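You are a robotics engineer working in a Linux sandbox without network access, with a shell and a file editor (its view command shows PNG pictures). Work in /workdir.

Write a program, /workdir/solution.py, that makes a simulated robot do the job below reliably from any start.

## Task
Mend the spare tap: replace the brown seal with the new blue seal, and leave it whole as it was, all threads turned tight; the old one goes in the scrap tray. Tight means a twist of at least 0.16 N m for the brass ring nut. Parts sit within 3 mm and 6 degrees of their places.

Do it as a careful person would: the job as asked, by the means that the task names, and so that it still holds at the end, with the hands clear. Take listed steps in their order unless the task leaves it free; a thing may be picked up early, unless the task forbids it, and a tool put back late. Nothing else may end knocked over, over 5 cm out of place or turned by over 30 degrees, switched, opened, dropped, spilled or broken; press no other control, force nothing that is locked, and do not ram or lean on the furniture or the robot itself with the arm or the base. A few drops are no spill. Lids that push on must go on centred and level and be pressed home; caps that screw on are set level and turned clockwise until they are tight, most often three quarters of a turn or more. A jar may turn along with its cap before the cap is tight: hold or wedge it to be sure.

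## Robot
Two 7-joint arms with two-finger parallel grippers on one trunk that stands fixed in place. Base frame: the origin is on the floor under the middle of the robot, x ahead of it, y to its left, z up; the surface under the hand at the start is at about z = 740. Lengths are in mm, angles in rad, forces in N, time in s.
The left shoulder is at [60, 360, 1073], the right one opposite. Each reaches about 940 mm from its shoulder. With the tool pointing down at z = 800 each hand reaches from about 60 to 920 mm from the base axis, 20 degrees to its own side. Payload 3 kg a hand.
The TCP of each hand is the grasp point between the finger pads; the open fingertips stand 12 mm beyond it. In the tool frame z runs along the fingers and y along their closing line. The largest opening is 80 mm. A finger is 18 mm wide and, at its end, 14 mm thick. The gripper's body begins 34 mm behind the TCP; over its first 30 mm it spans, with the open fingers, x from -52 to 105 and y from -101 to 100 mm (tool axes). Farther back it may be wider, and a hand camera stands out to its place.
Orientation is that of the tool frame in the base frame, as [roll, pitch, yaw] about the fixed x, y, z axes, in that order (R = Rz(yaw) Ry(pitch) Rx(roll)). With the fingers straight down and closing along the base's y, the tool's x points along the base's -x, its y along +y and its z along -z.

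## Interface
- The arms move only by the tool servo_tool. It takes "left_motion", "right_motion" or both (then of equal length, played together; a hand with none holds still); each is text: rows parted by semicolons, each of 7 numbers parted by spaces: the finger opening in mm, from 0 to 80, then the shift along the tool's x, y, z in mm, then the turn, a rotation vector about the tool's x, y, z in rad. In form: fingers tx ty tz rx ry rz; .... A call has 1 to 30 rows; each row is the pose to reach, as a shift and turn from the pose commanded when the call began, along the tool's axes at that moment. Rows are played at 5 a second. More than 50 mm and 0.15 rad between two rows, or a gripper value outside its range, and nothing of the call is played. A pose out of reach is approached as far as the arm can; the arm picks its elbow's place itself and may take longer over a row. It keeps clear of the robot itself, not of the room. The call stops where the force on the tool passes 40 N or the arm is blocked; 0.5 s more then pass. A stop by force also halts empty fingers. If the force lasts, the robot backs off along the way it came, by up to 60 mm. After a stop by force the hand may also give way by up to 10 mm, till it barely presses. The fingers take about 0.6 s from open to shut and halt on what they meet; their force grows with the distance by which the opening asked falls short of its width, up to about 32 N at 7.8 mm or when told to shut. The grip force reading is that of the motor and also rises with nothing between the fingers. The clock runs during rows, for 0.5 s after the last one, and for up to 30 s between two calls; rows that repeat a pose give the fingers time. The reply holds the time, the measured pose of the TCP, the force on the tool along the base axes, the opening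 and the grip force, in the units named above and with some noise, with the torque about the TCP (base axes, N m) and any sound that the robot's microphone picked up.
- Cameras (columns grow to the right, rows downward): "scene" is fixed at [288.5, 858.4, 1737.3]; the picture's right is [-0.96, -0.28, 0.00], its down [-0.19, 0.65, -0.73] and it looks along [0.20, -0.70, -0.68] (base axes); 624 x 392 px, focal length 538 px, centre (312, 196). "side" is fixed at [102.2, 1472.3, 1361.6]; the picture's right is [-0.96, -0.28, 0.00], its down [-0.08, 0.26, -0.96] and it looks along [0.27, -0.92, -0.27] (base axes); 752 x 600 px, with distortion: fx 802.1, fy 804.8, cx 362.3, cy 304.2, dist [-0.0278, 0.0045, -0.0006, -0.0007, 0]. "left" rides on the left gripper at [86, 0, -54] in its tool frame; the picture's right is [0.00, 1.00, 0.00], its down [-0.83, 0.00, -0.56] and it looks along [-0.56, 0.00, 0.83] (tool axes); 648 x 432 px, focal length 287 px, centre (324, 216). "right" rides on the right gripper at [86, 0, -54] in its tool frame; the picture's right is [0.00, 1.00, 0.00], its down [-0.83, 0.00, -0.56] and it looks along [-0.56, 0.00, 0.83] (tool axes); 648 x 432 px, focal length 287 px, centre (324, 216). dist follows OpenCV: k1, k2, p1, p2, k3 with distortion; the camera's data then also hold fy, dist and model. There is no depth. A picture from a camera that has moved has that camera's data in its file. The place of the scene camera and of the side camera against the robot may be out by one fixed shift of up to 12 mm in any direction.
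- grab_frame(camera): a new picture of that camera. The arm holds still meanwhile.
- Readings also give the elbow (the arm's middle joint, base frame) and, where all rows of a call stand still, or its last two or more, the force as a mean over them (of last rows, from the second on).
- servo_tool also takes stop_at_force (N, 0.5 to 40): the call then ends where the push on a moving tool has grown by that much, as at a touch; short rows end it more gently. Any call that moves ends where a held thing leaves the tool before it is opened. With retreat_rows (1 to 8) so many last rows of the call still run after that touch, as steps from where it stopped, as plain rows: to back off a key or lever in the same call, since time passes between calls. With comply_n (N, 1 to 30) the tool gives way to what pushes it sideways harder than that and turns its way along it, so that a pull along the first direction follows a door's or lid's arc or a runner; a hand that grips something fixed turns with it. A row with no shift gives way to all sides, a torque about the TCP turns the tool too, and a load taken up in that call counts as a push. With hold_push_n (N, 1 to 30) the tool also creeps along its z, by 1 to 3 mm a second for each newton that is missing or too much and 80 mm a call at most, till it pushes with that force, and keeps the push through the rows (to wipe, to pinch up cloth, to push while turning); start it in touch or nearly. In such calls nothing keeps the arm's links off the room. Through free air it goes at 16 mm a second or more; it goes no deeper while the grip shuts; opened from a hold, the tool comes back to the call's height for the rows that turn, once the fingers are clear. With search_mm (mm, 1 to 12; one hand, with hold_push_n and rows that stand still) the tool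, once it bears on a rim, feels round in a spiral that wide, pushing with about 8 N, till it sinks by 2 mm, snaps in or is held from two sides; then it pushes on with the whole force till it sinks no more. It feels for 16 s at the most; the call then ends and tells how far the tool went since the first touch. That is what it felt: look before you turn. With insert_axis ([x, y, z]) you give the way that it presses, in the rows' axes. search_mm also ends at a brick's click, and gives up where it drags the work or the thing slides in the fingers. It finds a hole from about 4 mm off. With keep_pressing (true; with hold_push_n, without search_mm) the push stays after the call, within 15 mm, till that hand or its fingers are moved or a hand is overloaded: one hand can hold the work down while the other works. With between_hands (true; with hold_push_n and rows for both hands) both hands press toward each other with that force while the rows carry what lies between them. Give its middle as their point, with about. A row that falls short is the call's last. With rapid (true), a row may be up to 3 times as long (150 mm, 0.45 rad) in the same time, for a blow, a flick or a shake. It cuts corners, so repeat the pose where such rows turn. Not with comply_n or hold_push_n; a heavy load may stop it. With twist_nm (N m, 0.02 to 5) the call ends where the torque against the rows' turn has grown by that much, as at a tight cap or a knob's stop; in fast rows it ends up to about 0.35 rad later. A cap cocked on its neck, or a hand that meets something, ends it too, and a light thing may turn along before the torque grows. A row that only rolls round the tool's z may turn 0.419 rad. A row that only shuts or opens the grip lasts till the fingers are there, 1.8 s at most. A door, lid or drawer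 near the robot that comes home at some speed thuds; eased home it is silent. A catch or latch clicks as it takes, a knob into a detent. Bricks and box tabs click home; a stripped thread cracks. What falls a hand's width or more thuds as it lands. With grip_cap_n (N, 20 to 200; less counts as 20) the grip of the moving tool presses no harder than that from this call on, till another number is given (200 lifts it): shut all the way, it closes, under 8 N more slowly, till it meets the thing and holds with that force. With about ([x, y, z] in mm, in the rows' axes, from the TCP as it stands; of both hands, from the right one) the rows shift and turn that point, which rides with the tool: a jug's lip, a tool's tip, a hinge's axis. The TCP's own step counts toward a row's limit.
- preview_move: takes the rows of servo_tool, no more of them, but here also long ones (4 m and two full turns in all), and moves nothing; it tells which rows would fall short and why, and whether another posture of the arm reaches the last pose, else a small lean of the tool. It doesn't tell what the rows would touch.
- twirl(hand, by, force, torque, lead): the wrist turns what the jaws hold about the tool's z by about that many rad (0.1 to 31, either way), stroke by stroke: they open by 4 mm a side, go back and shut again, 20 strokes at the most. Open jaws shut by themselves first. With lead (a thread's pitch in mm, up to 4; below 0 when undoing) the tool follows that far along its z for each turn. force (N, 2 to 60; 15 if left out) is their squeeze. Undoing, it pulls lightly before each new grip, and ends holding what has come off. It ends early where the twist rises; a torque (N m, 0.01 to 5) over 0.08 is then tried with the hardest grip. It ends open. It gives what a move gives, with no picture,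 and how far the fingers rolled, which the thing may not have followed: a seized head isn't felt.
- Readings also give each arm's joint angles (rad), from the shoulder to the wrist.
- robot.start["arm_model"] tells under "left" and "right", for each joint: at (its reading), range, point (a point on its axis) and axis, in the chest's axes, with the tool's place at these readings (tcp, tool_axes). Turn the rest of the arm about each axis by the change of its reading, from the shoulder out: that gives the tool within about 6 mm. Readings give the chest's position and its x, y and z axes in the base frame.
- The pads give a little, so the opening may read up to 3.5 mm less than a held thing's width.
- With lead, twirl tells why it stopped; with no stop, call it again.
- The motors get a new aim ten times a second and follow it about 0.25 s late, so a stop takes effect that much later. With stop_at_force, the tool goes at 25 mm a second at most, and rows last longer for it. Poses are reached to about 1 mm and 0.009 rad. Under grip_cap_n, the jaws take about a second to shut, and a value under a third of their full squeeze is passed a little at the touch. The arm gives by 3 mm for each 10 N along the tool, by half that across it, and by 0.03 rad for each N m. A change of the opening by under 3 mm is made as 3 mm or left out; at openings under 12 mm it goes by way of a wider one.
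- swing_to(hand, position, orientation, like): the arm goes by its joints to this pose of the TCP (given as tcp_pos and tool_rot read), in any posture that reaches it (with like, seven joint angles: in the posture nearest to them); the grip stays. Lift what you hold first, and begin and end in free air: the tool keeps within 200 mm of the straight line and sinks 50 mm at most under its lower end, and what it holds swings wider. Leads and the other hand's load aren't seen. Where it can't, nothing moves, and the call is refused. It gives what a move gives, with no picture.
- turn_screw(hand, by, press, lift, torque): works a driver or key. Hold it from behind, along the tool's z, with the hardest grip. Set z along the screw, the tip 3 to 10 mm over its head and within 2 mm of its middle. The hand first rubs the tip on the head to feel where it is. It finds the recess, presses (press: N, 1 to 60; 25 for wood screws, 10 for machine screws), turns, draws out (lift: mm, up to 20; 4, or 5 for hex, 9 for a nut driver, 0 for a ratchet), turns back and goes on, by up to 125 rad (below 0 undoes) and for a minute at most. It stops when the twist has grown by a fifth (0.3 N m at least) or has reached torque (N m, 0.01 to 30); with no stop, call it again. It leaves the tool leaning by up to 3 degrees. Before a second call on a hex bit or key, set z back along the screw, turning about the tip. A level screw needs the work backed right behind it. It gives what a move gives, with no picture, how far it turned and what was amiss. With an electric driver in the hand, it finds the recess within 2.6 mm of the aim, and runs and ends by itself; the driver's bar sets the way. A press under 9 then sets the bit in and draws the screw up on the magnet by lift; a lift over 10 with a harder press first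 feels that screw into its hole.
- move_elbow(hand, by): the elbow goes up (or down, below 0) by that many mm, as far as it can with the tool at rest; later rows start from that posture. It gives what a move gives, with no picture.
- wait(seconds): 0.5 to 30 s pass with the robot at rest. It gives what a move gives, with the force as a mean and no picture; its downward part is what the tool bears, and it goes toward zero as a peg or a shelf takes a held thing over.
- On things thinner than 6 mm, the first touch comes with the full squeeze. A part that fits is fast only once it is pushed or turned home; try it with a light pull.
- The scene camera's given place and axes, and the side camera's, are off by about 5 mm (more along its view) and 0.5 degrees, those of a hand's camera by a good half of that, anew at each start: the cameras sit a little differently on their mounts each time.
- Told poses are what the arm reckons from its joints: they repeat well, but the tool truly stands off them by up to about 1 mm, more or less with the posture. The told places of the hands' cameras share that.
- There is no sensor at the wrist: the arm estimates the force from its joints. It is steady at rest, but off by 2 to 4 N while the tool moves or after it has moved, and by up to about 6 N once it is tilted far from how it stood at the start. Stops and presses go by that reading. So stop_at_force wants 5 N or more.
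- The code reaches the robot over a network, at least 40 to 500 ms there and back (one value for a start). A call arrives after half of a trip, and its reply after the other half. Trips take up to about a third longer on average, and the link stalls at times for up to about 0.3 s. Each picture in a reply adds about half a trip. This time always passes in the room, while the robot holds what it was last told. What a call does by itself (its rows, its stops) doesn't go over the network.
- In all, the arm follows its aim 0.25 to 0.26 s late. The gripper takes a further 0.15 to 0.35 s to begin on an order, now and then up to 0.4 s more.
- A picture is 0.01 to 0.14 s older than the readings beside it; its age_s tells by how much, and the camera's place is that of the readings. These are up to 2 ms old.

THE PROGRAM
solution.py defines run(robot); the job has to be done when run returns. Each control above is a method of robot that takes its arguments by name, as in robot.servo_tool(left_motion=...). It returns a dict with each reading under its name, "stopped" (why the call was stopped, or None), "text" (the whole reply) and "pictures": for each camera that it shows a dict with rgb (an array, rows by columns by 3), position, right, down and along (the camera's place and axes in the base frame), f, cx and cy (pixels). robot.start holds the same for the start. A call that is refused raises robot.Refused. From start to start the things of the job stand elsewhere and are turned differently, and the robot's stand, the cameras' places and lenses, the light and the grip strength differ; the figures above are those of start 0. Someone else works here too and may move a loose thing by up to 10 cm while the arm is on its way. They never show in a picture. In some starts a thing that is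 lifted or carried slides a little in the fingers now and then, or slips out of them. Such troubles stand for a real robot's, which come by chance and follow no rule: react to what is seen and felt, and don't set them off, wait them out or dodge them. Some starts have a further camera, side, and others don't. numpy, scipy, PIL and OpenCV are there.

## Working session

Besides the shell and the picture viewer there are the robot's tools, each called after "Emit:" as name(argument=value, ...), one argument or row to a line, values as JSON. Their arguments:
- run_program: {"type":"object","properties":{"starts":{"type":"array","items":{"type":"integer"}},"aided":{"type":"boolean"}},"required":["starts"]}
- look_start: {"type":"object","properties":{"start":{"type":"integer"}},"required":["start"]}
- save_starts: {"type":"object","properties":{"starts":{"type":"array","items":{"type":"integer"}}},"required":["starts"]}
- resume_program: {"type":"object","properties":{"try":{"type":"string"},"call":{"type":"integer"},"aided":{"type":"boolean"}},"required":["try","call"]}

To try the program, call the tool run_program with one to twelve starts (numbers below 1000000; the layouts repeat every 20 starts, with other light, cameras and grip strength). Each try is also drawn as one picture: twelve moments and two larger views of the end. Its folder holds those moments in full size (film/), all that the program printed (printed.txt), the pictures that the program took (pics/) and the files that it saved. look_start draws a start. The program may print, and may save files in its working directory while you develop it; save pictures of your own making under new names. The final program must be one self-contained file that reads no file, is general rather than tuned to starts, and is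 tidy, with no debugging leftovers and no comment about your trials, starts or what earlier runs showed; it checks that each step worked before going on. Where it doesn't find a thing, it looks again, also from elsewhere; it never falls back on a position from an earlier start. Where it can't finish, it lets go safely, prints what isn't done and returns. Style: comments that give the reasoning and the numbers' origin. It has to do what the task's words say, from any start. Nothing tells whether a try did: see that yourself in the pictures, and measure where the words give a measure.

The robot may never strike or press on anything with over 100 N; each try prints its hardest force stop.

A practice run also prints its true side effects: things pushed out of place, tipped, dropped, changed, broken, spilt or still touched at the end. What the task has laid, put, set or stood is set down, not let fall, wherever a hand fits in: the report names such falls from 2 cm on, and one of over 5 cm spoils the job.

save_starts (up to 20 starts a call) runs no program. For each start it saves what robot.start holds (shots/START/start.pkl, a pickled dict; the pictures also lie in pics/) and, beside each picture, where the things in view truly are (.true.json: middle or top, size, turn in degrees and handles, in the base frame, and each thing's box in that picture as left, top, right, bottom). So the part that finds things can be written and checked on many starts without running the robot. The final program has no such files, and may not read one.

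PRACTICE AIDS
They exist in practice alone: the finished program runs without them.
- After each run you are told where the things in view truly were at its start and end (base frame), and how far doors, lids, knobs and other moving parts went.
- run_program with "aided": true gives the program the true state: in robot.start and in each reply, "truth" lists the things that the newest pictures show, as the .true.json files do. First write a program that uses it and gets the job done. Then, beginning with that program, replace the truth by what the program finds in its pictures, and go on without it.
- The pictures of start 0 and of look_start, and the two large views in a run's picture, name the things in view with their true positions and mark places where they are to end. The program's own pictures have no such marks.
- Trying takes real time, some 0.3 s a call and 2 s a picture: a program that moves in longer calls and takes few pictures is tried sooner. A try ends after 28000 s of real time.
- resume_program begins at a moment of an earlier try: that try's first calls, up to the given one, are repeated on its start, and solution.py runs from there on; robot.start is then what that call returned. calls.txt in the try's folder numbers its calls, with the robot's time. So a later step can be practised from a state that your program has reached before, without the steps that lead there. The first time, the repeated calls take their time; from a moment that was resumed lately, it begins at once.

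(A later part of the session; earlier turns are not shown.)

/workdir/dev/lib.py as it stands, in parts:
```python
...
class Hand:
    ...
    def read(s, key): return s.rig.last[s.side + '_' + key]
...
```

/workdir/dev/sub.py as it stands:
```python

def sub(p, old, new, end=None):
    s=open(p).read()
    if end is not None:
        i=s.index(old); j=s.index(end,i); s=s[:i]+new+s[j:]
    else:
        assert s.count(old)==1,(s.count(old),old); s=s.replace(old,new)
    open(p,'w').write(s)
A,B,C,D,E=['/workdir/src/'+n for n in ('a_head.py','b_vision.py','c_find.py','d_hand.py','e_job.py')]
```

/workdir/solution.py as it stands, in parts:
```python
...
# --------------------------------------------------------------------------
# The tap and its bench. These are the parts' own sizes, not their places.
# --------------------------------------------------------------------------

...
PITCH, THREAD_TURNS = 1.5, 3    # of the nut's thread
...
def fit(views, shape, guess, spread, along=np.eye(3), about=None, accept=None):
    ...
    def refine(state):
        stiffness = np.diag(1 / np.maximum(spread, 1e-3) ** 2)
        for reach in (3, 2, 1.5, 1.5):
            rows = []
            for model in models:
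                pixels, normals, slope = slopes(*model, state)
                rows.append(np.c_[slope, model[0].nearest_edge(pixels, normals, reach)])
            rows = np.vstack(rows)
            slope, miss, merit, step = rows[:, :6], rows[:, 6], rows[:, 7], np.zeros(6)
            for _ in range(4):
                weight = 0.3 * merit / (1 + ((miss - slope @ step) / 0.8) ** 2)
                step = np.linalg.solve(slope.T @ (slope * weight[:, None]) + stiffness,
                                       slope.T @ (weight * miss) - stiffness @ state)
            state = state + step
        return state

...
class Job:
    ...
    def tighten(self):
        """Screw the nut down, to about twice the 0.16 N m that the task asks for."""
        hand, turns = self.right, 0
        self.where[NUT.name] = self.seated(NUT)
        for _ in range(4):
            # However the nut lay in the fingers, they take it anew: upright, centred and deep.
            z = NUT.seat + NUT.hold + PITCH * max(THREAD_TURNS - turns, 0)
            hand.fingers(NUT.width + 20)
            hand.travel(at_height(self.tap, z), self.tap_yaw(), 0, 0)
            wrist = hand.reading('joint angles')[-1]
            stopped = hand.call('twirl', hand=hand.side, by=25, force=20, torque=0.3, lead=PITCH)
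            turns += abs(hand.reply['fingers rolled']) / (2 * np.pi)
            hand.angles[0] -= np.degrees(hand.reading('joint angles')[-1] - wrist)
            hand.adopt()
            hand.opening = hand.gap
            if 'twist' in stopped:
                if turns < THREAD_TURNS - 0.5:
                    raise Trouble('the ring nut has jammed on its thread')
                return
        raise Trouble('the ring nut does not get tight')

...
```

```bash
cd /workdir; for r in runs/079_* runs/08[078]_* runs/090_*; do echo -n "$(basename $r) "; grep -h "tighten r" $r/trace.txt | grep "'by'" | sed -E "s/.*\} //" | tr '\n' '|' | cut -c1-200; done; grep -c . runs/092_start79/trace.txt; ls runs/092_start79 runs/092_start79/pics | head -20
```

```text
079_start40 the twist at the wrist rose to the torque asked for ['fingers rolled: 18.884', 'strokes: 8']|
079_start41 the twist at the wrist rose to the torque asked for ['fingers rolled: 18.605', 'strokes: 8']|
079_start42 the twist at the wrist rose to the torque asked for ['fingers rolled: 18.745', 'strokes: 8']|
079_start43 the twist at the wrist rose to the torque asked for ['fingers rolled: 19.076', 'strokes: 8']|
079_start46  ['fingers rolled: 19.722', 'strokes: 7']|the twist at the wrist rose to the torque asked for ['fingers rolled: 2.356', 'strokes: 3']|
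079_start48 the twist at the wrist rose to the torque asked for ['fingers rolled: 18.78', 'strokes: 8']|
080_start44 the twist at the wrist rose to the torque asked for ['fingers rolled: 18.78', 'strokes: 8']|
080_start45  ['fingers rolled: 19.74', 'strokes: 8']|the grip shut on nothing ['fingers rolled: 0.0', 'strokes: 0']|the jaws are shut, and hold nothing ['fingers rolled: 0.0', 'strokes: 0']|the jaws are shut, and
080_start47 the twist at the wrist rose to the torque asked for ['fingers rolled: 18.78', 'strokes: 8']|
080_start49 the twist at the wrist rose to the torque asked for ['fingers rolled: 18.78', 'strokes: 8']|
080_start50 the twist at the wrist rose to the torque asked for ['fingers rolled: 19.076', 'strokes: 8']|
080_start51 080_start52 the twist at the wrist rose to the torque asked for ['fingers rolled: 18.78', 'strokes: 8']|
080_start53  ['fingers rolled: 20.071', 'strokes: 7']|the twist at the wrist rose to the torque asked for ['fingers rolled: 2.374', 'strokes: 3']|
080_start54 the twist at the wrist rose to the torque asked for ['fingers rolled: 18.78', 'strokes: 8']|
080_start55 the twist at the wrist rose to the torque asked for ['fingers rolled: 18.972', 'strokes: 8']|
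087_start56 the twist at the wrist rose to the torque asked for ['fingers rolled: 19.024', 'strokes: 8']|
087_start57 the twist at the wrist rose to the torque asked for ['fingers rolled: 18.78', 'strokes: 8']|
087_start58 the twist at the wrist rose to the torque asked for ['fingers rolled: 18.797', 'strokes: 8']|
087_start59 the twist at the wrist rose to the torque asked for ['fingers rolled: 18.78', 'strokes: 8']|
087_start60 the twist at the wrist rose to the torque asked for ['fingers rolled: 18.448', 'strokes: 8']|
087_start61 the twist at the wrist rose to the torque asked for ['fingers rolled: 18.815', 'strokes: 8']|
087_start62 the twist at the wrist rose to the torque asked for ['fingers rolled: 18.5', 'strokes: 8']|
087_start63 the twist at the wrist rose to the torque asked for ['fingers rolled: 18.884', 'strokes: 8']|
087_start64 the twist at the wrist rose to the torque asked for ['fingers rolled: 18.78', 'strokes: 8']|
087_start65 the twist at the wrist rose to the torque asked for ['fingers rolled: 19.094', 'strokes: 8']|
087_start66 the twist at the wrist rose to the torque asked for ['fingers rolled: 18.884', 'strokes: 8']|
087_start67 the twist at the wrist rose to the torque asked for ['fingers rolled: 18.78', 'strokes: 8']|
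088_start68 the twist at the wrist rose to the torque asked for ['fingers rolled: 18.78', 'strokes: 8']|
088_start69 the twist at the wrist rose to the torque asked for ['fingers rolled: 18.762', 'strokes: 8']|
088_start70 the twist at the wrist rose to the torque asked for ['fingers rolled: 18.884', 'strokes: 8']|
088_start71 088_start72 the twist at the wrist rose to the torque asked for ['fingers rolled: 18.78', 'strokes: 8']|
088_start73 the twist at the wrist rose to the torque asked for ['fingers rolled: 18.78', 'strokes: 8']|
088_start74  ['fingers rolled: 16.93', 'strokes: 6']|the twist at the wrist rose to the torque asked for ['fingers rolled: 1.92', 'strokes: 3']|
088_start75 the twist at the wrist rose to the torque asked for ['fingers rolled: 18.762', 'strokes: 8']|
088_start76 the twist at the wrist rose to the torque asked for ['fingers rolled: 18.954', 'strokes: 8']|
088_start77 the twist at the wrist rose to the torque asked for ['fingers rolled: 18.78', 'strokes: 8']|
088_start78 the twist at the wrist rose to the torque asked for ['fingers rolled: 18.605', 'strokes: 8']|
088_start79 the twist at the wrist rose to the torque asked for ['fingers rolled: 18.78', 'strokes: 8']|
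090_start80 the twist at the wrist rose to the torque asked for ['fingers rolled: 18.867', 'strokes: 8']|
090_start81 the twist at the wrist rose to the torque asked for ['fingers rolled: 18.605', 'strokes: 8']|
090_start82 the twist at the wrist rose to the torque asked for ['fingers rolled: 18.518', 'strokes: 8']|
090_start83 the twist at the wrist rose to the torque asked for ['fingers rolled: 19.059', 'strokes: 8']|
090_start84 the twist at the wrist rose to the torque asked for ['fingers rolled: 18.78', 'strokes: 8']|
090_start85 the twist at the wrist rose to the torque asked for ['fingers rolled: 18.78', 'strokes: 8']|
090_start86  ['fingers rolled: 16.581', 'strokes: 6']|the twist at the wrist rose to the torque asked for ['fingers rolled: 2.548', 'strokes: 3']|
090_start87 the twist at the wrist rose to the torque asked for ['fingers rolled: 18.78', 'strokes: 8']|
149
runs/092_start79:
calls.txt
film
film.png
log.pkl
pics
printed.txt
q.pkl
solution.py
states.pkl
trace.txt

runs/092_start79/pics:
080_right.json
080_right.png
106_right.json
106_right.png
162_right.json
162_right.png
171_right.json
```

```bash
cd /workdir; python - <<'E'
exec(open('dev/sub.py').read())
sub(E,'''        """Screw the nut down, to about twice the 0.16 N m that the task asks for."""
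''','''        """Screw the nut down, to about twice the 0.16 N m that the task asks for.

        The pads slip on it near 0.4 N m, a weak grip sooner; so the last calls settle for less.
        """
''')
sub(E,"""        for _ in range(4):
            # However the nut lay""","""        for torque in (0.3, 0.3, 0.25, 0.21):
            # However the nut lay""")
sub(E,"by=25, force=20, torque=0.3, lead=PITCH)","by=25, force=20, torque=torque, lead=PITCH)")
sub(A,"""# The tap and its bench. These are the parts' own sizes, not their places.
""","""# The tap and its bench. These are the parts' own sizes, as the hand cameras
# and the grip measure them; where the things stand is found by looking.
""")
E
awk 'length>100{print FILENAME":"FNR": "length}' src/*.py; python dev/mk.py; rm -rf src_v7; cp -r src src_v7; wc solution.py; grep -n "print\|open(" solution.py
```

```text
 1750 10779 85087 solution.py
1734:                print(f'Trying to {name}: {trouble}.')
1748:        print('Not done: ' + '; '.join(name for name, _ in steps) + '.')
1750:        print('The tap is mended.')
```

Emit:
run_program(
  starts=[100,101,102,103,104,105,106,107,108,109,110,111],
)

```text
start 100: the program ran to its end; ended at 712 s after 315 calls; force stops 0; side effects: none; picture: runs/093_start100/film.png
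truly, at the start (base frame, mm): foot gasket middle [685.0, 0.0, 777.0], turned -90.0 degrees; foot flange middle [685.0, 0.0, 785.0], turned -90.0 degrees; blue seal middle [459.0, 18.0, 756.0], turned -104.0 degrees; swivel spout middle [621.0, 45.0, 839.0], turned 145.0 degrees; slip ring middle [685.0, 0.0, 840.0], turned -90.0 degrees; dome cover middle [685.0, 0.0, 856.0], turned -90.0 degrees; chrome handle middle [685.0, -37.0, 887.0], turned -90.0 degrees; brown seal middle [685.0, 0.0, 795.0], turned -90.0 degrees; scrap top [680.0, 161.0, 744.0], turned 17.0 degrees; scrap tray middle [680.0, 161.0, 751.0], turned 17.0 degrees; swan neck spout middle [675.0, 479.0, 810.0], turned -90.0 degrees; blue knob middle [575.0, 490.0, 753.0], turned -90.0 degrees; ring rest middle [476.0, 86.0, 746.0], turned -104.0 degrees; clear housing middle [565.0, 580.0, 804.0], turned -90.0 degrees; clear housing middle [665.0, 580.0, 804.0], turned -90.0 degrees
truly, at the end (base frame, mm): foot gasket middle [685.0, 0.0, 777.0], turned -90.0 degrees; foot flange middle [685.0, 0.0, 785.0], turned -90.0 degrees; blue seal middle [685.0, 0.0, 795.0], turned 76.0 degrees; swivel spout middle [620.0, 44.0, 839.0], turned 146.0 degrees; slip ring middle [685.0, 0.0, 839.0], turned -125.0 degrees; dome cover middle [685.0, 0.0, 856.0], turned -30.0 degrees; chrome handle middle [685.0, -37.0, 887.0], turned -89.0 degrees; brown seal middle [678.0, 166.0, 748.0], turned -92.0 degrees; scrap top [679.0, 161.0, 744.0], turned 17.0 degrees; clear housing middle [565.0, 580.0, 804.0], turned -90.0 degrees; blue knob middle [575.0, 490.0, 753.0], turned -90.0 degrees; clear housing middle [665.0, 580.0, 804.0], turned -90.0 degrees; swan neck spout middle [675.0, 479.0, 810.0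], turned -90.0 degrees; clear housing middle [765.0, 580.0, 804.0], turned -90.0 degrees; ring rest middle [477.0, 86.0, 746.0], turned -104.0 degrees
Trying to put on the dome: the dome is no longer where it was.
The tap is mended.

start 101: the program ran to its end; ended at 761 s after 336 calls; force stops 0; side effects: none; picture: runs/093_start101/film.png
truly, at the start (base frame, mm): foot gasket middle [685.0, -50.0, 777.0], turned -90.0 degrees; foot flange middle [685.0, -50.0, 785.0], turned -90.0 degrees; blue seal middle [501.0, 71.0, 756.0], turned -64.0 degrees; swivel spout middle [621.0, -5.0, 839.0], turned 145.0 degrees; slip ring middle [685.0, -50.0, 840.0], turned -90.0 degrees; dome cover middle [685.0, -50.0, 856.0], turned -90.0 degrees; chrome handle middle [685.0, -87.0, 887.0], turned -90.0 degrees; brown seal middle [685.0, -50.0, 795.0], turned -90.0 degrees; scrap top [755.0, 160.0, 744.0], turned -90.0 degrees; swan neck spout middle [675.0, 429.0, 810.0], turned -90.0 degrees; blue knob middle [575.0, 440.0, 753.0], turned -90.0 degrees; clear housing middle [665.0, 530.0, 804.0], turned -90.0 degrees; clear housing middle [565.0, 530.0, 804.0], turned -90.0 degrees; scrap tray middle [755.0, 160.0, 751.0], turned -90.0 degrees; clear housing middle [765.0, 530.0, 804.0], turned -90.0 degrees; ring rest middle [470.0, 134.0, 746.0], turned -64.0 degrees
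truly, at the end (base frame, mm): foot gasket middle [686.0, -50.0, 777.0], turned -90.0 degrees; foot flange middle [685.0, -50.0, 785.0], turned -90.0 degrees; blue seal middle [685.0, -50.0, 795.0], turned -149.0 degrees; swivel spout middle [621.0, -5.0, 839.0], turned 145.0 degrees; slip ring middle [685.0, -51.0, 839.0], turned -162.0 degrees; dome cover middle [685.0, -50.0, 856.0], turned -33.0 degrees; chrome handle middle [685.0, -87.0, 887.0], turned -90.0 degrees; brown seal middle [753.0, 162.0, 748.0], turned -87.0 degrees; scrap top [755.0, 160.0, 744.0], turned -90.0 degrees; clear housing middle [565.0, 530.0, 804.0], turned -90.0 degrees; clear housing middle [665.0, 530.0, 804.0], turned -90.0 degrees; blue knob middle [575.0, 440.0, 753.0], turned -90.0 degrees; swan neck spout middle [675.0, 429.0, 810.0], turned -90.0 degrees; clear housing middle [765.0, 530.0, 804.0], turned -90.0 degrees
Trying to put on the blue seal: the blue seal slipped out of the fingers.
Trying to put on the dome: the dome is no longer where it was.
The tap is mended.

start 102: the program ran to its end; ended at 699 s after 314 calls; force stops 0; side effects: none; picture: runs/093_start102/film.png
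truly, at the start (base frame, mm): foot gasket middle [685.0, -200.0, 777.0], turned -90.0 degrees; foot flange middle [685.0, -200.0, 785.0], turned -90.0 degrees; blue seal middle [602.0, -139.0, 756.0], turned -109.0 degrees; swivel spout middle [621.0, -155.0, 839.0], turned 145.0 degrees; slip ring middle [685.0, -200.0, 840.0], turned -90.0 degrees; dome cover middle [685.0, -200.0, 856.0], turned -90.0 degrees; chrome handle middle [685.0, -237.0, 887.0], turned -90.0 degrees; brown seal middle [685.0, -200.0, 795.0], turned -90.0 degrees; scrap top [755.0, 10.0, 744.0], turned -90.0 degrees; swan neck spout middle [675.0, 279.0, 810.0], turned -90.0 degrees; blue knob middle [575.0, 290.0, 753.0], turned -90.0 degrees; clear housing middle [565.0, 380.0, 804.0], turned -90.0 degrees; ring rest middle [625.0, -73.0, 746.0], turned -109.0 degrees; clear housing middle [665.0, 380.0, 804.0], turned -90.0 degrees; scrap tray middle [755.0, 10.0, 751.0], turned -90.0 degrees
truly, at the end (base frame, mm): foot gasket middle [685.0, -200.0, 777.0], turned -90.0 degrees; foot flange middle [685.0, -200.0, 785.0], turned -90.0 degrees; blue seal middle [685.0, -200.0, 795.0], turned 157.0 degrees; swivel spout middle [621.0, -156.0, 839.0], turned 145.0 degrees; slip ring middle [685.0, -200.0, 839.0], turned -125.0 degrees; dome cover middle [685.0, -200.0, 856.0], turned -90.0 degrees; chrome handle middle [686.0, -237.0, 887.0], turned -90.0 degrees; brown seal middle [748.0, 12.0, 748.0], turned -91.0 degrees; scrap top [752.0, 9.0, 744.0], turned -90.0 degrees; clear housing middle [565.0, 380.0, 804.0], turned -90.0 degrees; clear housing middle [665.0, 380.0, 804.0], turned -90.0 degrees; filter base middle [665.0, 650.0, 774.0], turned -90.0 degrees; blue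 knob middle [575.0, 290.0, 753.0], turned -90.0 degrees; swan neck spout middle [675.0, 279.0, 810.0], turned -90.0 degrees; clear housing middle [765.0, 380.0, 804.0], turned -90.0 degrees
The tap is mended.

start 103: the program ran to its end; ended at 709 s after 299 calls; force stops 0; side effects: none; picture: runs/093_start103/film.png
truly, at the start (base frame, mm): foot gasket middle [685.0, 0.0, 777.0], turned -90.0 degrees; foot flange middle [685.0, 0.0, 785.0], turned -90.0 degrees; blue seal middle [459.0, 88.0, 756.0], turned -97.0 degrees; swivel spout middle [621.0, 45.0, 839.0], turned 145.0 degrees; slip ring middle [685.0, 1.0, 840.0], turned -90.0 degrees; dome cover middle [685.0, 0.0, 856.0], turned -90.0 degrees; chrome handle middle [685.0, -37.0, 887.0], turned -90.0 degrees; brown seal middle [685.0, 0.0, 795.0], turned -90.0 degrees; scrap top [755.0, 210.0, 744.0], turned -90.0 degrees; ring rest middle [468.0, 158.0, 746.0], turned -97.0 degrees
truly, at the end (base frame, mm): foot gasket middle [685.0, 0.0, 777.0], turned -90.0 degrees; foot flange middle [685.0, 0.0, 785.0], turned -90.0 degrees; blue seal middle [685.0, 0.0, 795.0], turned 79.0 degrees; swivel spout middle [621.0, 45.0, 839.0], turned 145.0 degrees; slip ring middle [685.0, 0.0, 839.0], turned -80.0 degrees; dome cover middle [685.0, 0.0, 856.0], turned -90.0 degrees; chrome handle middle [685.0, -37.0, 887.0], turned -90.0 degrees; brown seal middle [755.0, 213.0, 748.0], turned -86.0 degrees; scrap top [755.0, 210.0, 744.0], turned -90.0 degrees; clear housing middle [565.0, 580.0, 804.0], turned -90.0 degrees; blue knob middle [575.0, 490.0, 753.0], turned -90.0 degrees; clear housing middle [665.0, 580.0, 804.0], turned -90.0 degrees; swan neck spout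 middle [675.0, 480.0, 810.0], turned -90.0 degrees; clear housing middle [765.0, 580.0, 804.0], turned -90.0 degrees
The tap is mended.

start 104: the program ran to its end; ended at 490 s after 273 calls; force stops 40, the hardest at 64 N; side effects: none; picture: runs/093_start104/film.png
truly, at the start (base frame, mm): foot gasket middle [685.0, -100.0, 777.0], turned -90.0 degrees; foot flange middle [685.0, -100.0, 785.0], turned -90.0 degrees; blue seal middle [585.0, 22.0, 756.0], turned -78.0 degrees; swivel spout middle [621.0, -55.0, 839.0], turned 145.0 degrees; slip ring middle [685.0, -99.0, 840.0], turned -90.0 degrees; dome cover middle [685.0, -100.0, 856.0], turned -90.0 degrees; chrome handle middle [685.0, -137.0, 887.0], turned -90.0 degrees; brown seal middle [685.0, -100.0, 795.0], turned -90.0 degrees; scrap top [755.0, 110.0, 744.0], turned -90.0 degrees; swan neck spout middle [675.0, 380.0, 810.0], turned -90.0 degrees; scrap tray middle [755.0, 110.0, 751.0], turned -90.0 degrees; ring rest middle [571.0, 91.0, 746.0], turned -78.0 degrees; blue knob middle [575.0, 390.0, 753.0], turned -90.0 degrees; clear housing middle [665.0, 480.0, 804.0], turned -90.0 degrees; clear housing middle [565.0, 480.0, 804.0], turned -90.0 degrees; clear housing middle [765.0, 480.0, 804.0], turned -90.0 degrees
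truly, at the end (base frame, mm): foot gasket middle [685.0, -100.0, 777.0], turned -90.0 degrees; foot flange middle [685.0, -100.0, 785.0], turned -90.0 degrees; blue seal middle [685.0, -100.0, 795.0], turned 98.0 degrees; swivel spout middle [690.0, -305.0, 791.0], turned -161.0 degrees; slip ring middle [537.0, -194.0, 744.0], turned -138.0 degrees; valve cartridge middle [685.0, -99.0, 853.0], turned -90.0 degrees; brass ring nut middle [536.0, -270.0, 748.0], turned -105.0 degrees; dome cover middle [537.0, -346.0, 752.0], turned 2.0 degrees; chrome handle middle [536.0, -458.0, 758.0], turned -90.0 degrees; brown seal middle [755.0, 116.0, 748.0], turned -86.0 degrees; scrap top [755.0, 110.0, 744.0], turned -90.0 degrees; leaflet middle [925.0, -122.0, 873.0], turned -90.0 degrees; ring rest middle [574.0, 91.0, 746.0], turned -77.0 degrees; scrap tray middle [755.0, 110.0, 751.0], turned -90.0 degrees; clear housing middle [565.0, 480.0, 804.0], turned -90.0 degrees; clear housing middle [665.0, 480.0, 804.0], turned -90.0 degrees
Trying to take off the dome: the dome slipped out of the fingers.
Trying to put on the blue seal: the right hand cannot reach its goal.
Trying to put on the blue seal: the right hand met something on its way.
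Trying to put on the blue seal: the right hand met something on its way.
Trying to put on the blue seal: the right hand met something on its way.
Trying to put on the blue seal: the right hand met something on its way.
Trying to put on the blue seal: the right hand met something on its way.
Trying to put on the blue seal: the right hand met something on its way.
Trying to put on the blue seal: the right hand met something on its way.
Trying to put on the blue seal: the right hand met something on its way.
Trying to put on the blue seal: the right hand met something on its way.
Trying to let go: the right hand met something on its way.
Trying to let go: the right hand met something on its way.
Trying to let go: the right hand met something on its way.
Trying to let go: the right hand met something on its way.
Trying to let go: the right hand met something on its way.
Trying to let go: the right hand met something on its way.
Trying to let go: the right hand met something on its way.
Trying to let go: the right hand met something on its way.
Trying to let go: the right hand met something on its way.
Trying to let go: the right hand met something on its way.
Not done: put on the blue seal; put on the spout; put on the slip ring; put on the ring nut; put on the dome; put on the handle; swing the spout back; swing the lever back; take the hand away.

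start 105: the program ran to its end; ended at 683 s after 309 calls; force stops 0; side effects: none; picture: runs/093_start105/film.png
truly, at the start (base frame, mm): foot gasket middle [685.0, -100.0, 777.0], turned -90.0 degrees; foot flange middle [685.0, -100.0, 785.0], turned -90.0 degrees; blue seal middle [579.0, -65.0, 756.0], turned -66.0 degrees; swivel spout middle [621.0, -55.0, 839.0], turned 145.0 degrees; slip ring middle [685.0, -99.0, 840.0], turned -90.0 degrees; dome cover middle [685.0, -100.0, 856.0], turned -90.0 degrees; chrome handle middle [685.0, -137.0, 887.0], turned -90.0 degrees; brown seal middle [685.0, -100.0, 795.0], turned -90.0 degrees; scrap top [755.0, 110.0, 744.0], turned -90.0 degrees; ring rest middle [550.0, -1.0, 746.0], turned -66.0 degrees
truly, at the end (base frame, mm): foot gasket middle [684.0, -100.0, 777.0], turned -89.0 degrees; foot flange middle [684.0, -100.0, 785.0], turned -90.0 degrees; blue seal middle [685.0, -100.0, 795.0], turned 172.0 degrees; swivel spout middle [621.0, -55.0, 839.0], turned 145.0 degrees; slip ring middle [686.0, -100.0, 840.0], turned -103.0 degrees; dome cover middle [685.0, -100.0, 856.0], turned -90.0 degrees; chrome handle middle [685.0, -137.0, 887.0], turned -90.0 degrees; brown seal middle [756.0, 119.0, 748.0], turned -86.0 degrees; scrap top [756.0, 110.0, 744.0], turned -90.0 degrees; clear housing middle [565.0, 480.0, 804.0], turned -90.0 degrees; clear housing middle [665.0, 480.0, 804.0], turned -90.0 degrees; blue knob middle [575.0, 390.0, 753.0], turned -90.0 degrees; swan neck spout middle [675.0, 380.0, 810.0], turned -90.0 degrees; clear housing middle [765.0, 480.0, 804.0], turned -90.0 degrees; ring rest middle [549.0, 1.0, 746.0], turned -66.0 degrees
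The tap is mended.

start 106: the program ran to its end; ended at 776 s after 317 calls; force stops 0; side effects: none; picture: runs/093_start106/film.png
truly, at the start (base frame, mm): foot gasket middle [735.0, -50.0, 777.0], turned -90.0 degrees; foot flange middle [735.0, -50.0, 785.0], turned -90.0 degrees; blue seal middle [618.0, 131.0, 756.0], turned -83.0 degrees; swivel spout middle [671.0, -5.0, 839.0], turned 145.0 degrees; slip ring middle [735.0, -49.0, 840.0], turned -90.0 degrees; dome cover middle [735.0, -50.0, 856.0], turned -90.0 degrees; chrome handle middle [735.0, -87.0, 887.0], turned -90.0 degrees; brown seal middle [735.0, -50.0, 795.0], turned -90.0 degrees; scrap top [805.0, 160.0, 744.0], turned -90.0 degrees; ring rest middle [609.0, 201.0, 746.0], turned -83.0 degrees; swan neck spout middle [725.0, 430.0, 810.0], turned -90.0 degrees; clear housing middle [615.0, 530.0, 804.0], turned -90.0 degrees; blue knob middle [625.0, 440.0, 753.0], turned -90.0 degrees; clear housing middle [715.0, 530.0, 804.0], turned -90.0 degrees
truly, at the end (base frame, mm): foot gasket middle [734.0, -50.0, 777.0], turned -90.0 degrees; foot flange middle [734.0, -50.0, 785.0], turned -90.0 degrees; blue seal middle [735.0, -50.0, 795.0], turned 96.0 degrees; swivel spout middle [670.0, -6.0, 839.0], turned 146.0 degrees; slip ring middle [735.0, -49.0, 839.0], turned -124.0 degrees; dome cover middle [735.0, -50.0, 856.0], turned -90.0 degrees; chrome handle middle [736.0, -87.0, 887.0], turned -89.0 degrees; brown seal middle [799.0, 161.0, 748.0], turned -86.0 degrees; scrap top [804.0, 160.0, 744.0], turned -90.0 degrees; clear housing middle [615.0, 530.0, 804.0], turned -90.0 degrees; blue knob middle [625.0, 440.0, 753.0], turned -90.0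 degrees; clear housing middle [715.0, 530.0, 804.0], turned -90.0 degrees; swan neck spout middle [725.0, 430.0, 810.0], turned -90.0 degrees
Trying to take off the handle: the handle slipped out of the fingers.
The tap is mended.

start 107: the program ran to its end; ended at 618 s after 300 calls; force stops 0; side effects: none; picture: runs/093_start107/film.png
truly, at the start (base frame, mm): foot gasket middle [685.0, -100.0, 777.0], turned -90.0 degrees; foot flange middle [685.0, -100.0, 785.0], turned -90.0 degrees; blue seal middle [634.0, 113.0, 756.0], turned -83.0 degrees; swivel spout middle [621.0, -55.0, 839.0], turned 145.0 degrees; slip ring middle [685.0, -100.0, 840.0], turned -90.0 degrees; dome cover middle [685.0, -100.0, 856.0], turned -90.0 degrees; chrome handle middle [685.0, -137.0, 887.0], turned -90.0 degrees; brown seal middle [685.0, -100.0, 795.0], turned -90.0 degrees; scrap top [755.0, 110.0, 744.0], turned -90.0 degrees; clear housing middle [565.0, 480.0, 804.0], turned -90.0 degrees; ring rest middle [625.0, 182.0, 746.0], turned -83.0 degrees; blue knob middle [575.0, 390.0, 753.0], turned -90.0 degrees; swan neck spout middle [675.0, 379.0, 810.0], turned -90.0 degrees; clear housing middle [665.0, 480.0, 804.0], turned -90.0 degrees
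truly, at the end (base frame, mm): foot gasket middle [684.0, -100.0, 777.0], turned -90.0 degrees; foot flange middle [684.0, -100.0, 785.0], turned -90.0 degrees; blue seal middle [685.0, -100.0, 795.0], turned 97.0 degrees; swivel spout middle [621.0, -54.0, 839.0], turned 145.0 degrees; slip ring middle [685.0, -100.0, 839.0], turned -103.0 degrees; dome cover middle [685.0, -100.0, 856.0], turned -90.0 degrees; chrome handle middle [685.0, -137.0, 887.0], turned -90.0 degrees; brown seal middle [759.0, 115.0, 748.0], turned -82.0 degrees; scrap top [756.0, 110.0, 744.0], turned -90.0 degrees; clear housing middle [565.0, 480.0, 804.0], turned -90.0 degrees; swan neck spout middle [675.0, 379.0, 810.0], turned -90.0 degrees; clear housing middle [765.0, 480.0, 804.0], turned -90.0 degrees
The tap is mended.

start 108: the program ran to its end; ended at 627 s after 302 calls; force stops 0; side effects: none; picture: runs/093_start108/film.png
truly, at the start (base frame, mm): foot gasket middle [735.0, -200.0, 777.0], turned -90.0 degrees; foot flange middle [735.0, -200.0, 785.0], turned -90.0 degrees; blue seal middle [600.0, 11.0, 756.0], turned -119.0 degrees; swivel spout middle [671.0, -155.0, 839.0], turned 145.0 degrees; slip ring middle [735.0, -199.0, 840.0], turned -90.0 degrees; dome cover middle [735.0, -200.0, 856.0], turned -90.0 degrees; chrome handle middle [735.0, -237.0, 887.0], turned -90.0 degrees; brown seal middle [735.0, -200.0, 795.0], turned -90.0 degrees; scrap top [805.0, 10.0, 744.0], turned -90.0 degrees; ring rest middle [634.0, 73.0, 746.0], turned -119.0 degrees
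truly, at the end (base frame, mm): foot gasket middle [735.0, -200.0, 777.0], turned -90.0 degrees; foot flange middle [735.0, -200.0, 785.0], turned -90.0 degrees; blue seal middle [735.0, -200.0, 795.0], turned 59.0 degrees; swivel spout middle [671.0, -155.0, 839.0], turned 145.0 degrees; slip ring middle [736.0, -200.0, 839.0], turned -110.0 degrees; dome cover middle [735.0, -200.0, 856.0], turned -90.0 degrees; chrome handle middle [735.0, -237.0, 887.0], turned -89.0 degrees; brown seal middle [806.0, 14.0, 748.0], turned -89.0 degrees; scrap top [805.0, 10.0, 744.0], turned -90.0 degrees; clear housing middle [615.0, 380.0, 804.0], turned -90.0 degrees; clear housing middle [715.0, 380.0, 804.0], turned -90.0 degrees; blue knob middle [625.0, 290.0, 753.0], turned -90.0 degrees
The tap is mended.

start 109: the program ran to its end; ended at 801 s after 333 calls; force stops 0; side effects: none; picture: runs/093_start109/film.png
truly, at the start (base frame, mm): foot gasket middle [685.0, -100.0, 777.0], turned -90.0 degrees; foot flange middle [685.0, -100.0, 785.0], turned -90.0 degrees; blue seal middle [546.0, -15.0, 756.0], turned -97.0 degrees; swivel spout middle [621.0, -55.0, 839.0], turned 145.0 degrees; slip ring middle [685.0, -100.0, 840.0], turned -90.0 degrees; dome cover middle [685.0, -100.0, 856.0], turned -90.0 degrees; chrome handle middle [685.0, -137.0, 887.0], turned -90.0 degrees; brown seal middle [685.0, -100.0, 795.0], turned -90.0 degrees; scrap top [755.0, 110.0, 744.0], turned -90.0 degrees; ring rest middle [555.0, 54.0, 746.0], turned -97.0 degrees; blue knob middle [575.0, 390.0, 753.0], turned -90.0 degrees; clear housing middle [565.0, 480.0, 804.0], turned -90.0 degrees; swan neck spout middle [675.0, 379.0, 810.0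], turned -90.0 degrees; clear housing middle [665.0, 480.0, 804.0], turned -90.0 degrees; scrap tray middle [755.0, 110.0, 751.0], turned -90.0 degrees
truly, at the end (base frame, mm): foot gasket middle [685.0, -100.0, 777.0], turned -90.0 degrees; foot flange middle [685.0, -100.0, 785.0], turned -90.0 degrees; blue seal middle [685.0, -100.0, 795.0], turned 79.0 degrees; swivel spout middle [621.0, -55.0, 839.0], turned 145.0 degrees; slip ring middle [685.0, -100.0, 839.0], turned -125.0 degrees; dome cover middle [685.0, -100.0, 856.0], turned -46.0 degrees; chrome handle middle [685.0, -137.0, 887.0], turned -90.0 degrees; brown seal middle [754.0, 115.0, 748.0], turned -89.0 degrees; scrap top [756.0, 110.0, 744.0], turned -90.0 degrees; clear housing middle [565.0, 480.0, 804.0], turned -90.0 degrees; clear housing middle [665.0, 480.0, 804.0], turned -90.0 degrees; blue knob middle [575.0, 390.0, 753.0], turned -90.0 degrees; swan neck spout middle [675.0, 379.0, 810.0], turned -90.0 degrees; clear housing middle [765.0, 480.0, 804.0], turned -90.0 degrees
Trying to take off the dome: the dome slipped out of the fingers.
Trying to put on the dome: the dome slipped out of the fingers.
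The tap is mended.

start 110: the program ran to its end; ended at 689 s after 305 calls; force stops 0; side effects: none; picture: runs/093_start110/film.png
truly, at the start (base frame, mm): foot gasket middle [735.0, -50.0, 777.0], turned -90.0 degrees; foot flange middle [735.0, -50.0, 785.0], turned -90.0 degrees; blue seal middle [536.0, 96.0, 756.0], turned -87.0 degrees; swivel spout middle [671.0, -5.0, 839.0], turned 145.0 degrees; slip ring middle [735.0, -50.0, 840.0], turned -90.0 degrees; dome cover middle [735.0, -50.0, 856.0], turned -90.0 degrees; chrome handle middle [735.0, -87.0, 887.0], turned -90.0 degrees; brown seal middle [735.0, -50.0, 795.0], turned -90.0 degrees; scrap top [805.0, 160.0, 744.0], turned -90.0 degrees; clear housing middle [615.0, 530.0, 804.0], turned -90.0 degrees; swan neck spout middle [725.0, 429.0, 810.0], turned -90.0 degrees; blue knob middle [625.0, 440.0, 753.0], turned -90.0 degrees; ring rest middle [531.0, 166.0, 746.0], turned -87.0 degrees; clear housing middle [715.0, 530.0, 804.0], turned -90.0 degrees
truly, at the end (base frame, mm): foot gasket middle [735.0, -50.0, 777.0], turned -90.0 degrees; foot flange middle [735.0, -50.0, 785.0], turned -90.0 degrees; blue seal middle [735.0, -50.0, 795.0], turned 91.0 degrees; swivel spout middle [671.0, -5.0, 839.0], turned 145.0 degrees; slip ring middle [735.0, -50.0, 839.0], turned -103.0 degrees; dome cover middle [735.0, -50.0, 856.0], turned -90.0 degrees; chrome handle middle [735.0, -87.0, 887.0], turned -90.0 degrees; brown seal middle [805.0, 164.0, 748.0], turned -91.0 degrees; scrap top [805.0, 160.0, 744.0], turned -90.0 degrees; clear housing middle [615.0, 530.0, 804.0], turned -90.0 degrees; blue knob middle [625.0, 440.0, 753.0], turned -90.0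 degrees; clear housing middle [715.0, 530.0, 804.0], turned -90.0 degrees; swan neck spout middle [725.0, 429.0, 810.0], turned -90.0 degrees
The tap is mended.

start 111: the program ran to its end; ended at 811 s after 373 calls; force stops 0; side effects: none; picture: runs/093_start111/film.png
truly, at the start (base frame, mm): foot gasket middle [735.0, -200.0, 777.0], turned -90.0 degrees; foot flange middle [735.0, -200.0, 785.0], turned -90.0 degrees; blue seal middle [547.0, -148.0, 756.0], turned -93.0 degrees; swivel spout middle [671.0, -155.0, 839.0], turned 145.0 degrees; slip ring middle [735.0, -199.0, 840.0], turned -90.0 degrees; dome cover middle [735.0, -200.0, 856.0], turned -90.0 degrees; chrome handle middle [735.0, -237.0, 887.0], turned -90.0 degrees; brown seal middle [735.0, -200.0, 795.0], turned -90.0 degrees; scrap top [805.0, 10.0, 744.0], turned -90.0 degrees; ring rest middle [551.0, -78.0, 746.0], turned -93.0 degrees
truly, at the end (base frame, mm): foot gasket middle [735.0, -200.0, 777.0], turned -90.0 degrees; foot flange middle [735.0, -200.0, 785.0], turned -90.0 degrees; blue seal middle [735.0, -200.0, 795.0], turned 77.0 degrees; swivel spout middle [671.0, -155.0, 839.0], turned 145.0 degrees; slip ring middle [735.0, -200.0, 839.0], turned -95.0 degrees; dome cover middle [735.0, -200.0, 856.0], turned -49.0 degrees; chrome handle middle [735.0, -237.0, 887.0], turned -90.0 degrees; brown seal middle [801.0, 24.0, 748.0], turned -94.0 degrees; scrap top [805.0, 11.0, 744.0], turned -90.0 degrees; clear housing middle [615.0, 380.0, 804.0], turned -90.0 degrees; clear housing middle [715.0, 380.0, 804.0], turned -90.0 degrees; blue knob middle [625.0, 290.0, 753.0], turned -90.0 degrees; filter base middle [715.0, 650.0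, 774.0], turned -90.0 degrees
Trying to take off the spout: the spout slipped out of the fingers.
Trying to put on the slip ring: the slip ring is no longer where it was.
Trying to put on the dome: the dome slipped out of the fingers.
The tap is mended.
```

```bash
cd /workdir && ls runs | tail -15 && ls runs/093_start104 runs/093_start104/film && cat runs/093_start104/printed.txt | head -60 && wc -l runs/093_start104/calls.txt
```

```text
090_start87
091_start79
092_start79
093_start100
093_start101
093_start102
093_start103
093_start104
093_start105
093_start106
093_start107
093_start108
093_start109
093_start110
093_start111
runs/093_start104:
calls.txt
film
film.png
pics
printed.txt
solution.py

runs/093_start104/film:
00_0s.png
01_25s.png
02_52s.png
03_76s.png
04_105s.png
05_135s.png
06_163s.png
07_204s.png
08_256s.png
09_322s.png
10_403s.png
11_490s.png
Trying to take off the dome: the dome slipped out of the fingers.
Trying to put on the blue seal: the right hand cannot reach its goal.
Trying to put on the blue seal: the right hand met something on its way.
Trying to put on the blue seal: the right hand met something on its way.
Trying to put on the blue seal: the right hand met something on its way.
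Trying to put on the blue seal: the right hand met something on its way.
Trying to put on the blue seal: the right hand met something on its way.
Trying to put on the blue seal: the right hand met something on its way.
Trying to put on the blue seal: the right hand met something on its way.
Trying to put on the blue seal: the right hand met something on its way.
Trying to put on the blue seal: the right hand met something on its way.
Trying to let go: the right hand met something on its way.
Trying to let go: the right hand met something on its way.
Trying to let go: the right hand met something on its way.
Trying to let go: the right hand met something on its way.
Trying to let go: the right hand met something on its way.
Trying to let go: the right hand met something on its way.
Trying to let go: the right hand met something on its way.
Trying to let go: the right hand met something on its way.
Trying to let go: the right hand met something on its way.
Trying to let go: the right hand met something on its way.
Not done: put on the blue seal; put on the spout; put on the slip ring; put on the ring nut; put on the dome; put on the handle; swing the spout back; swing the lever back; take the hand away.
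273 runs/093_start104/calls.txt
```

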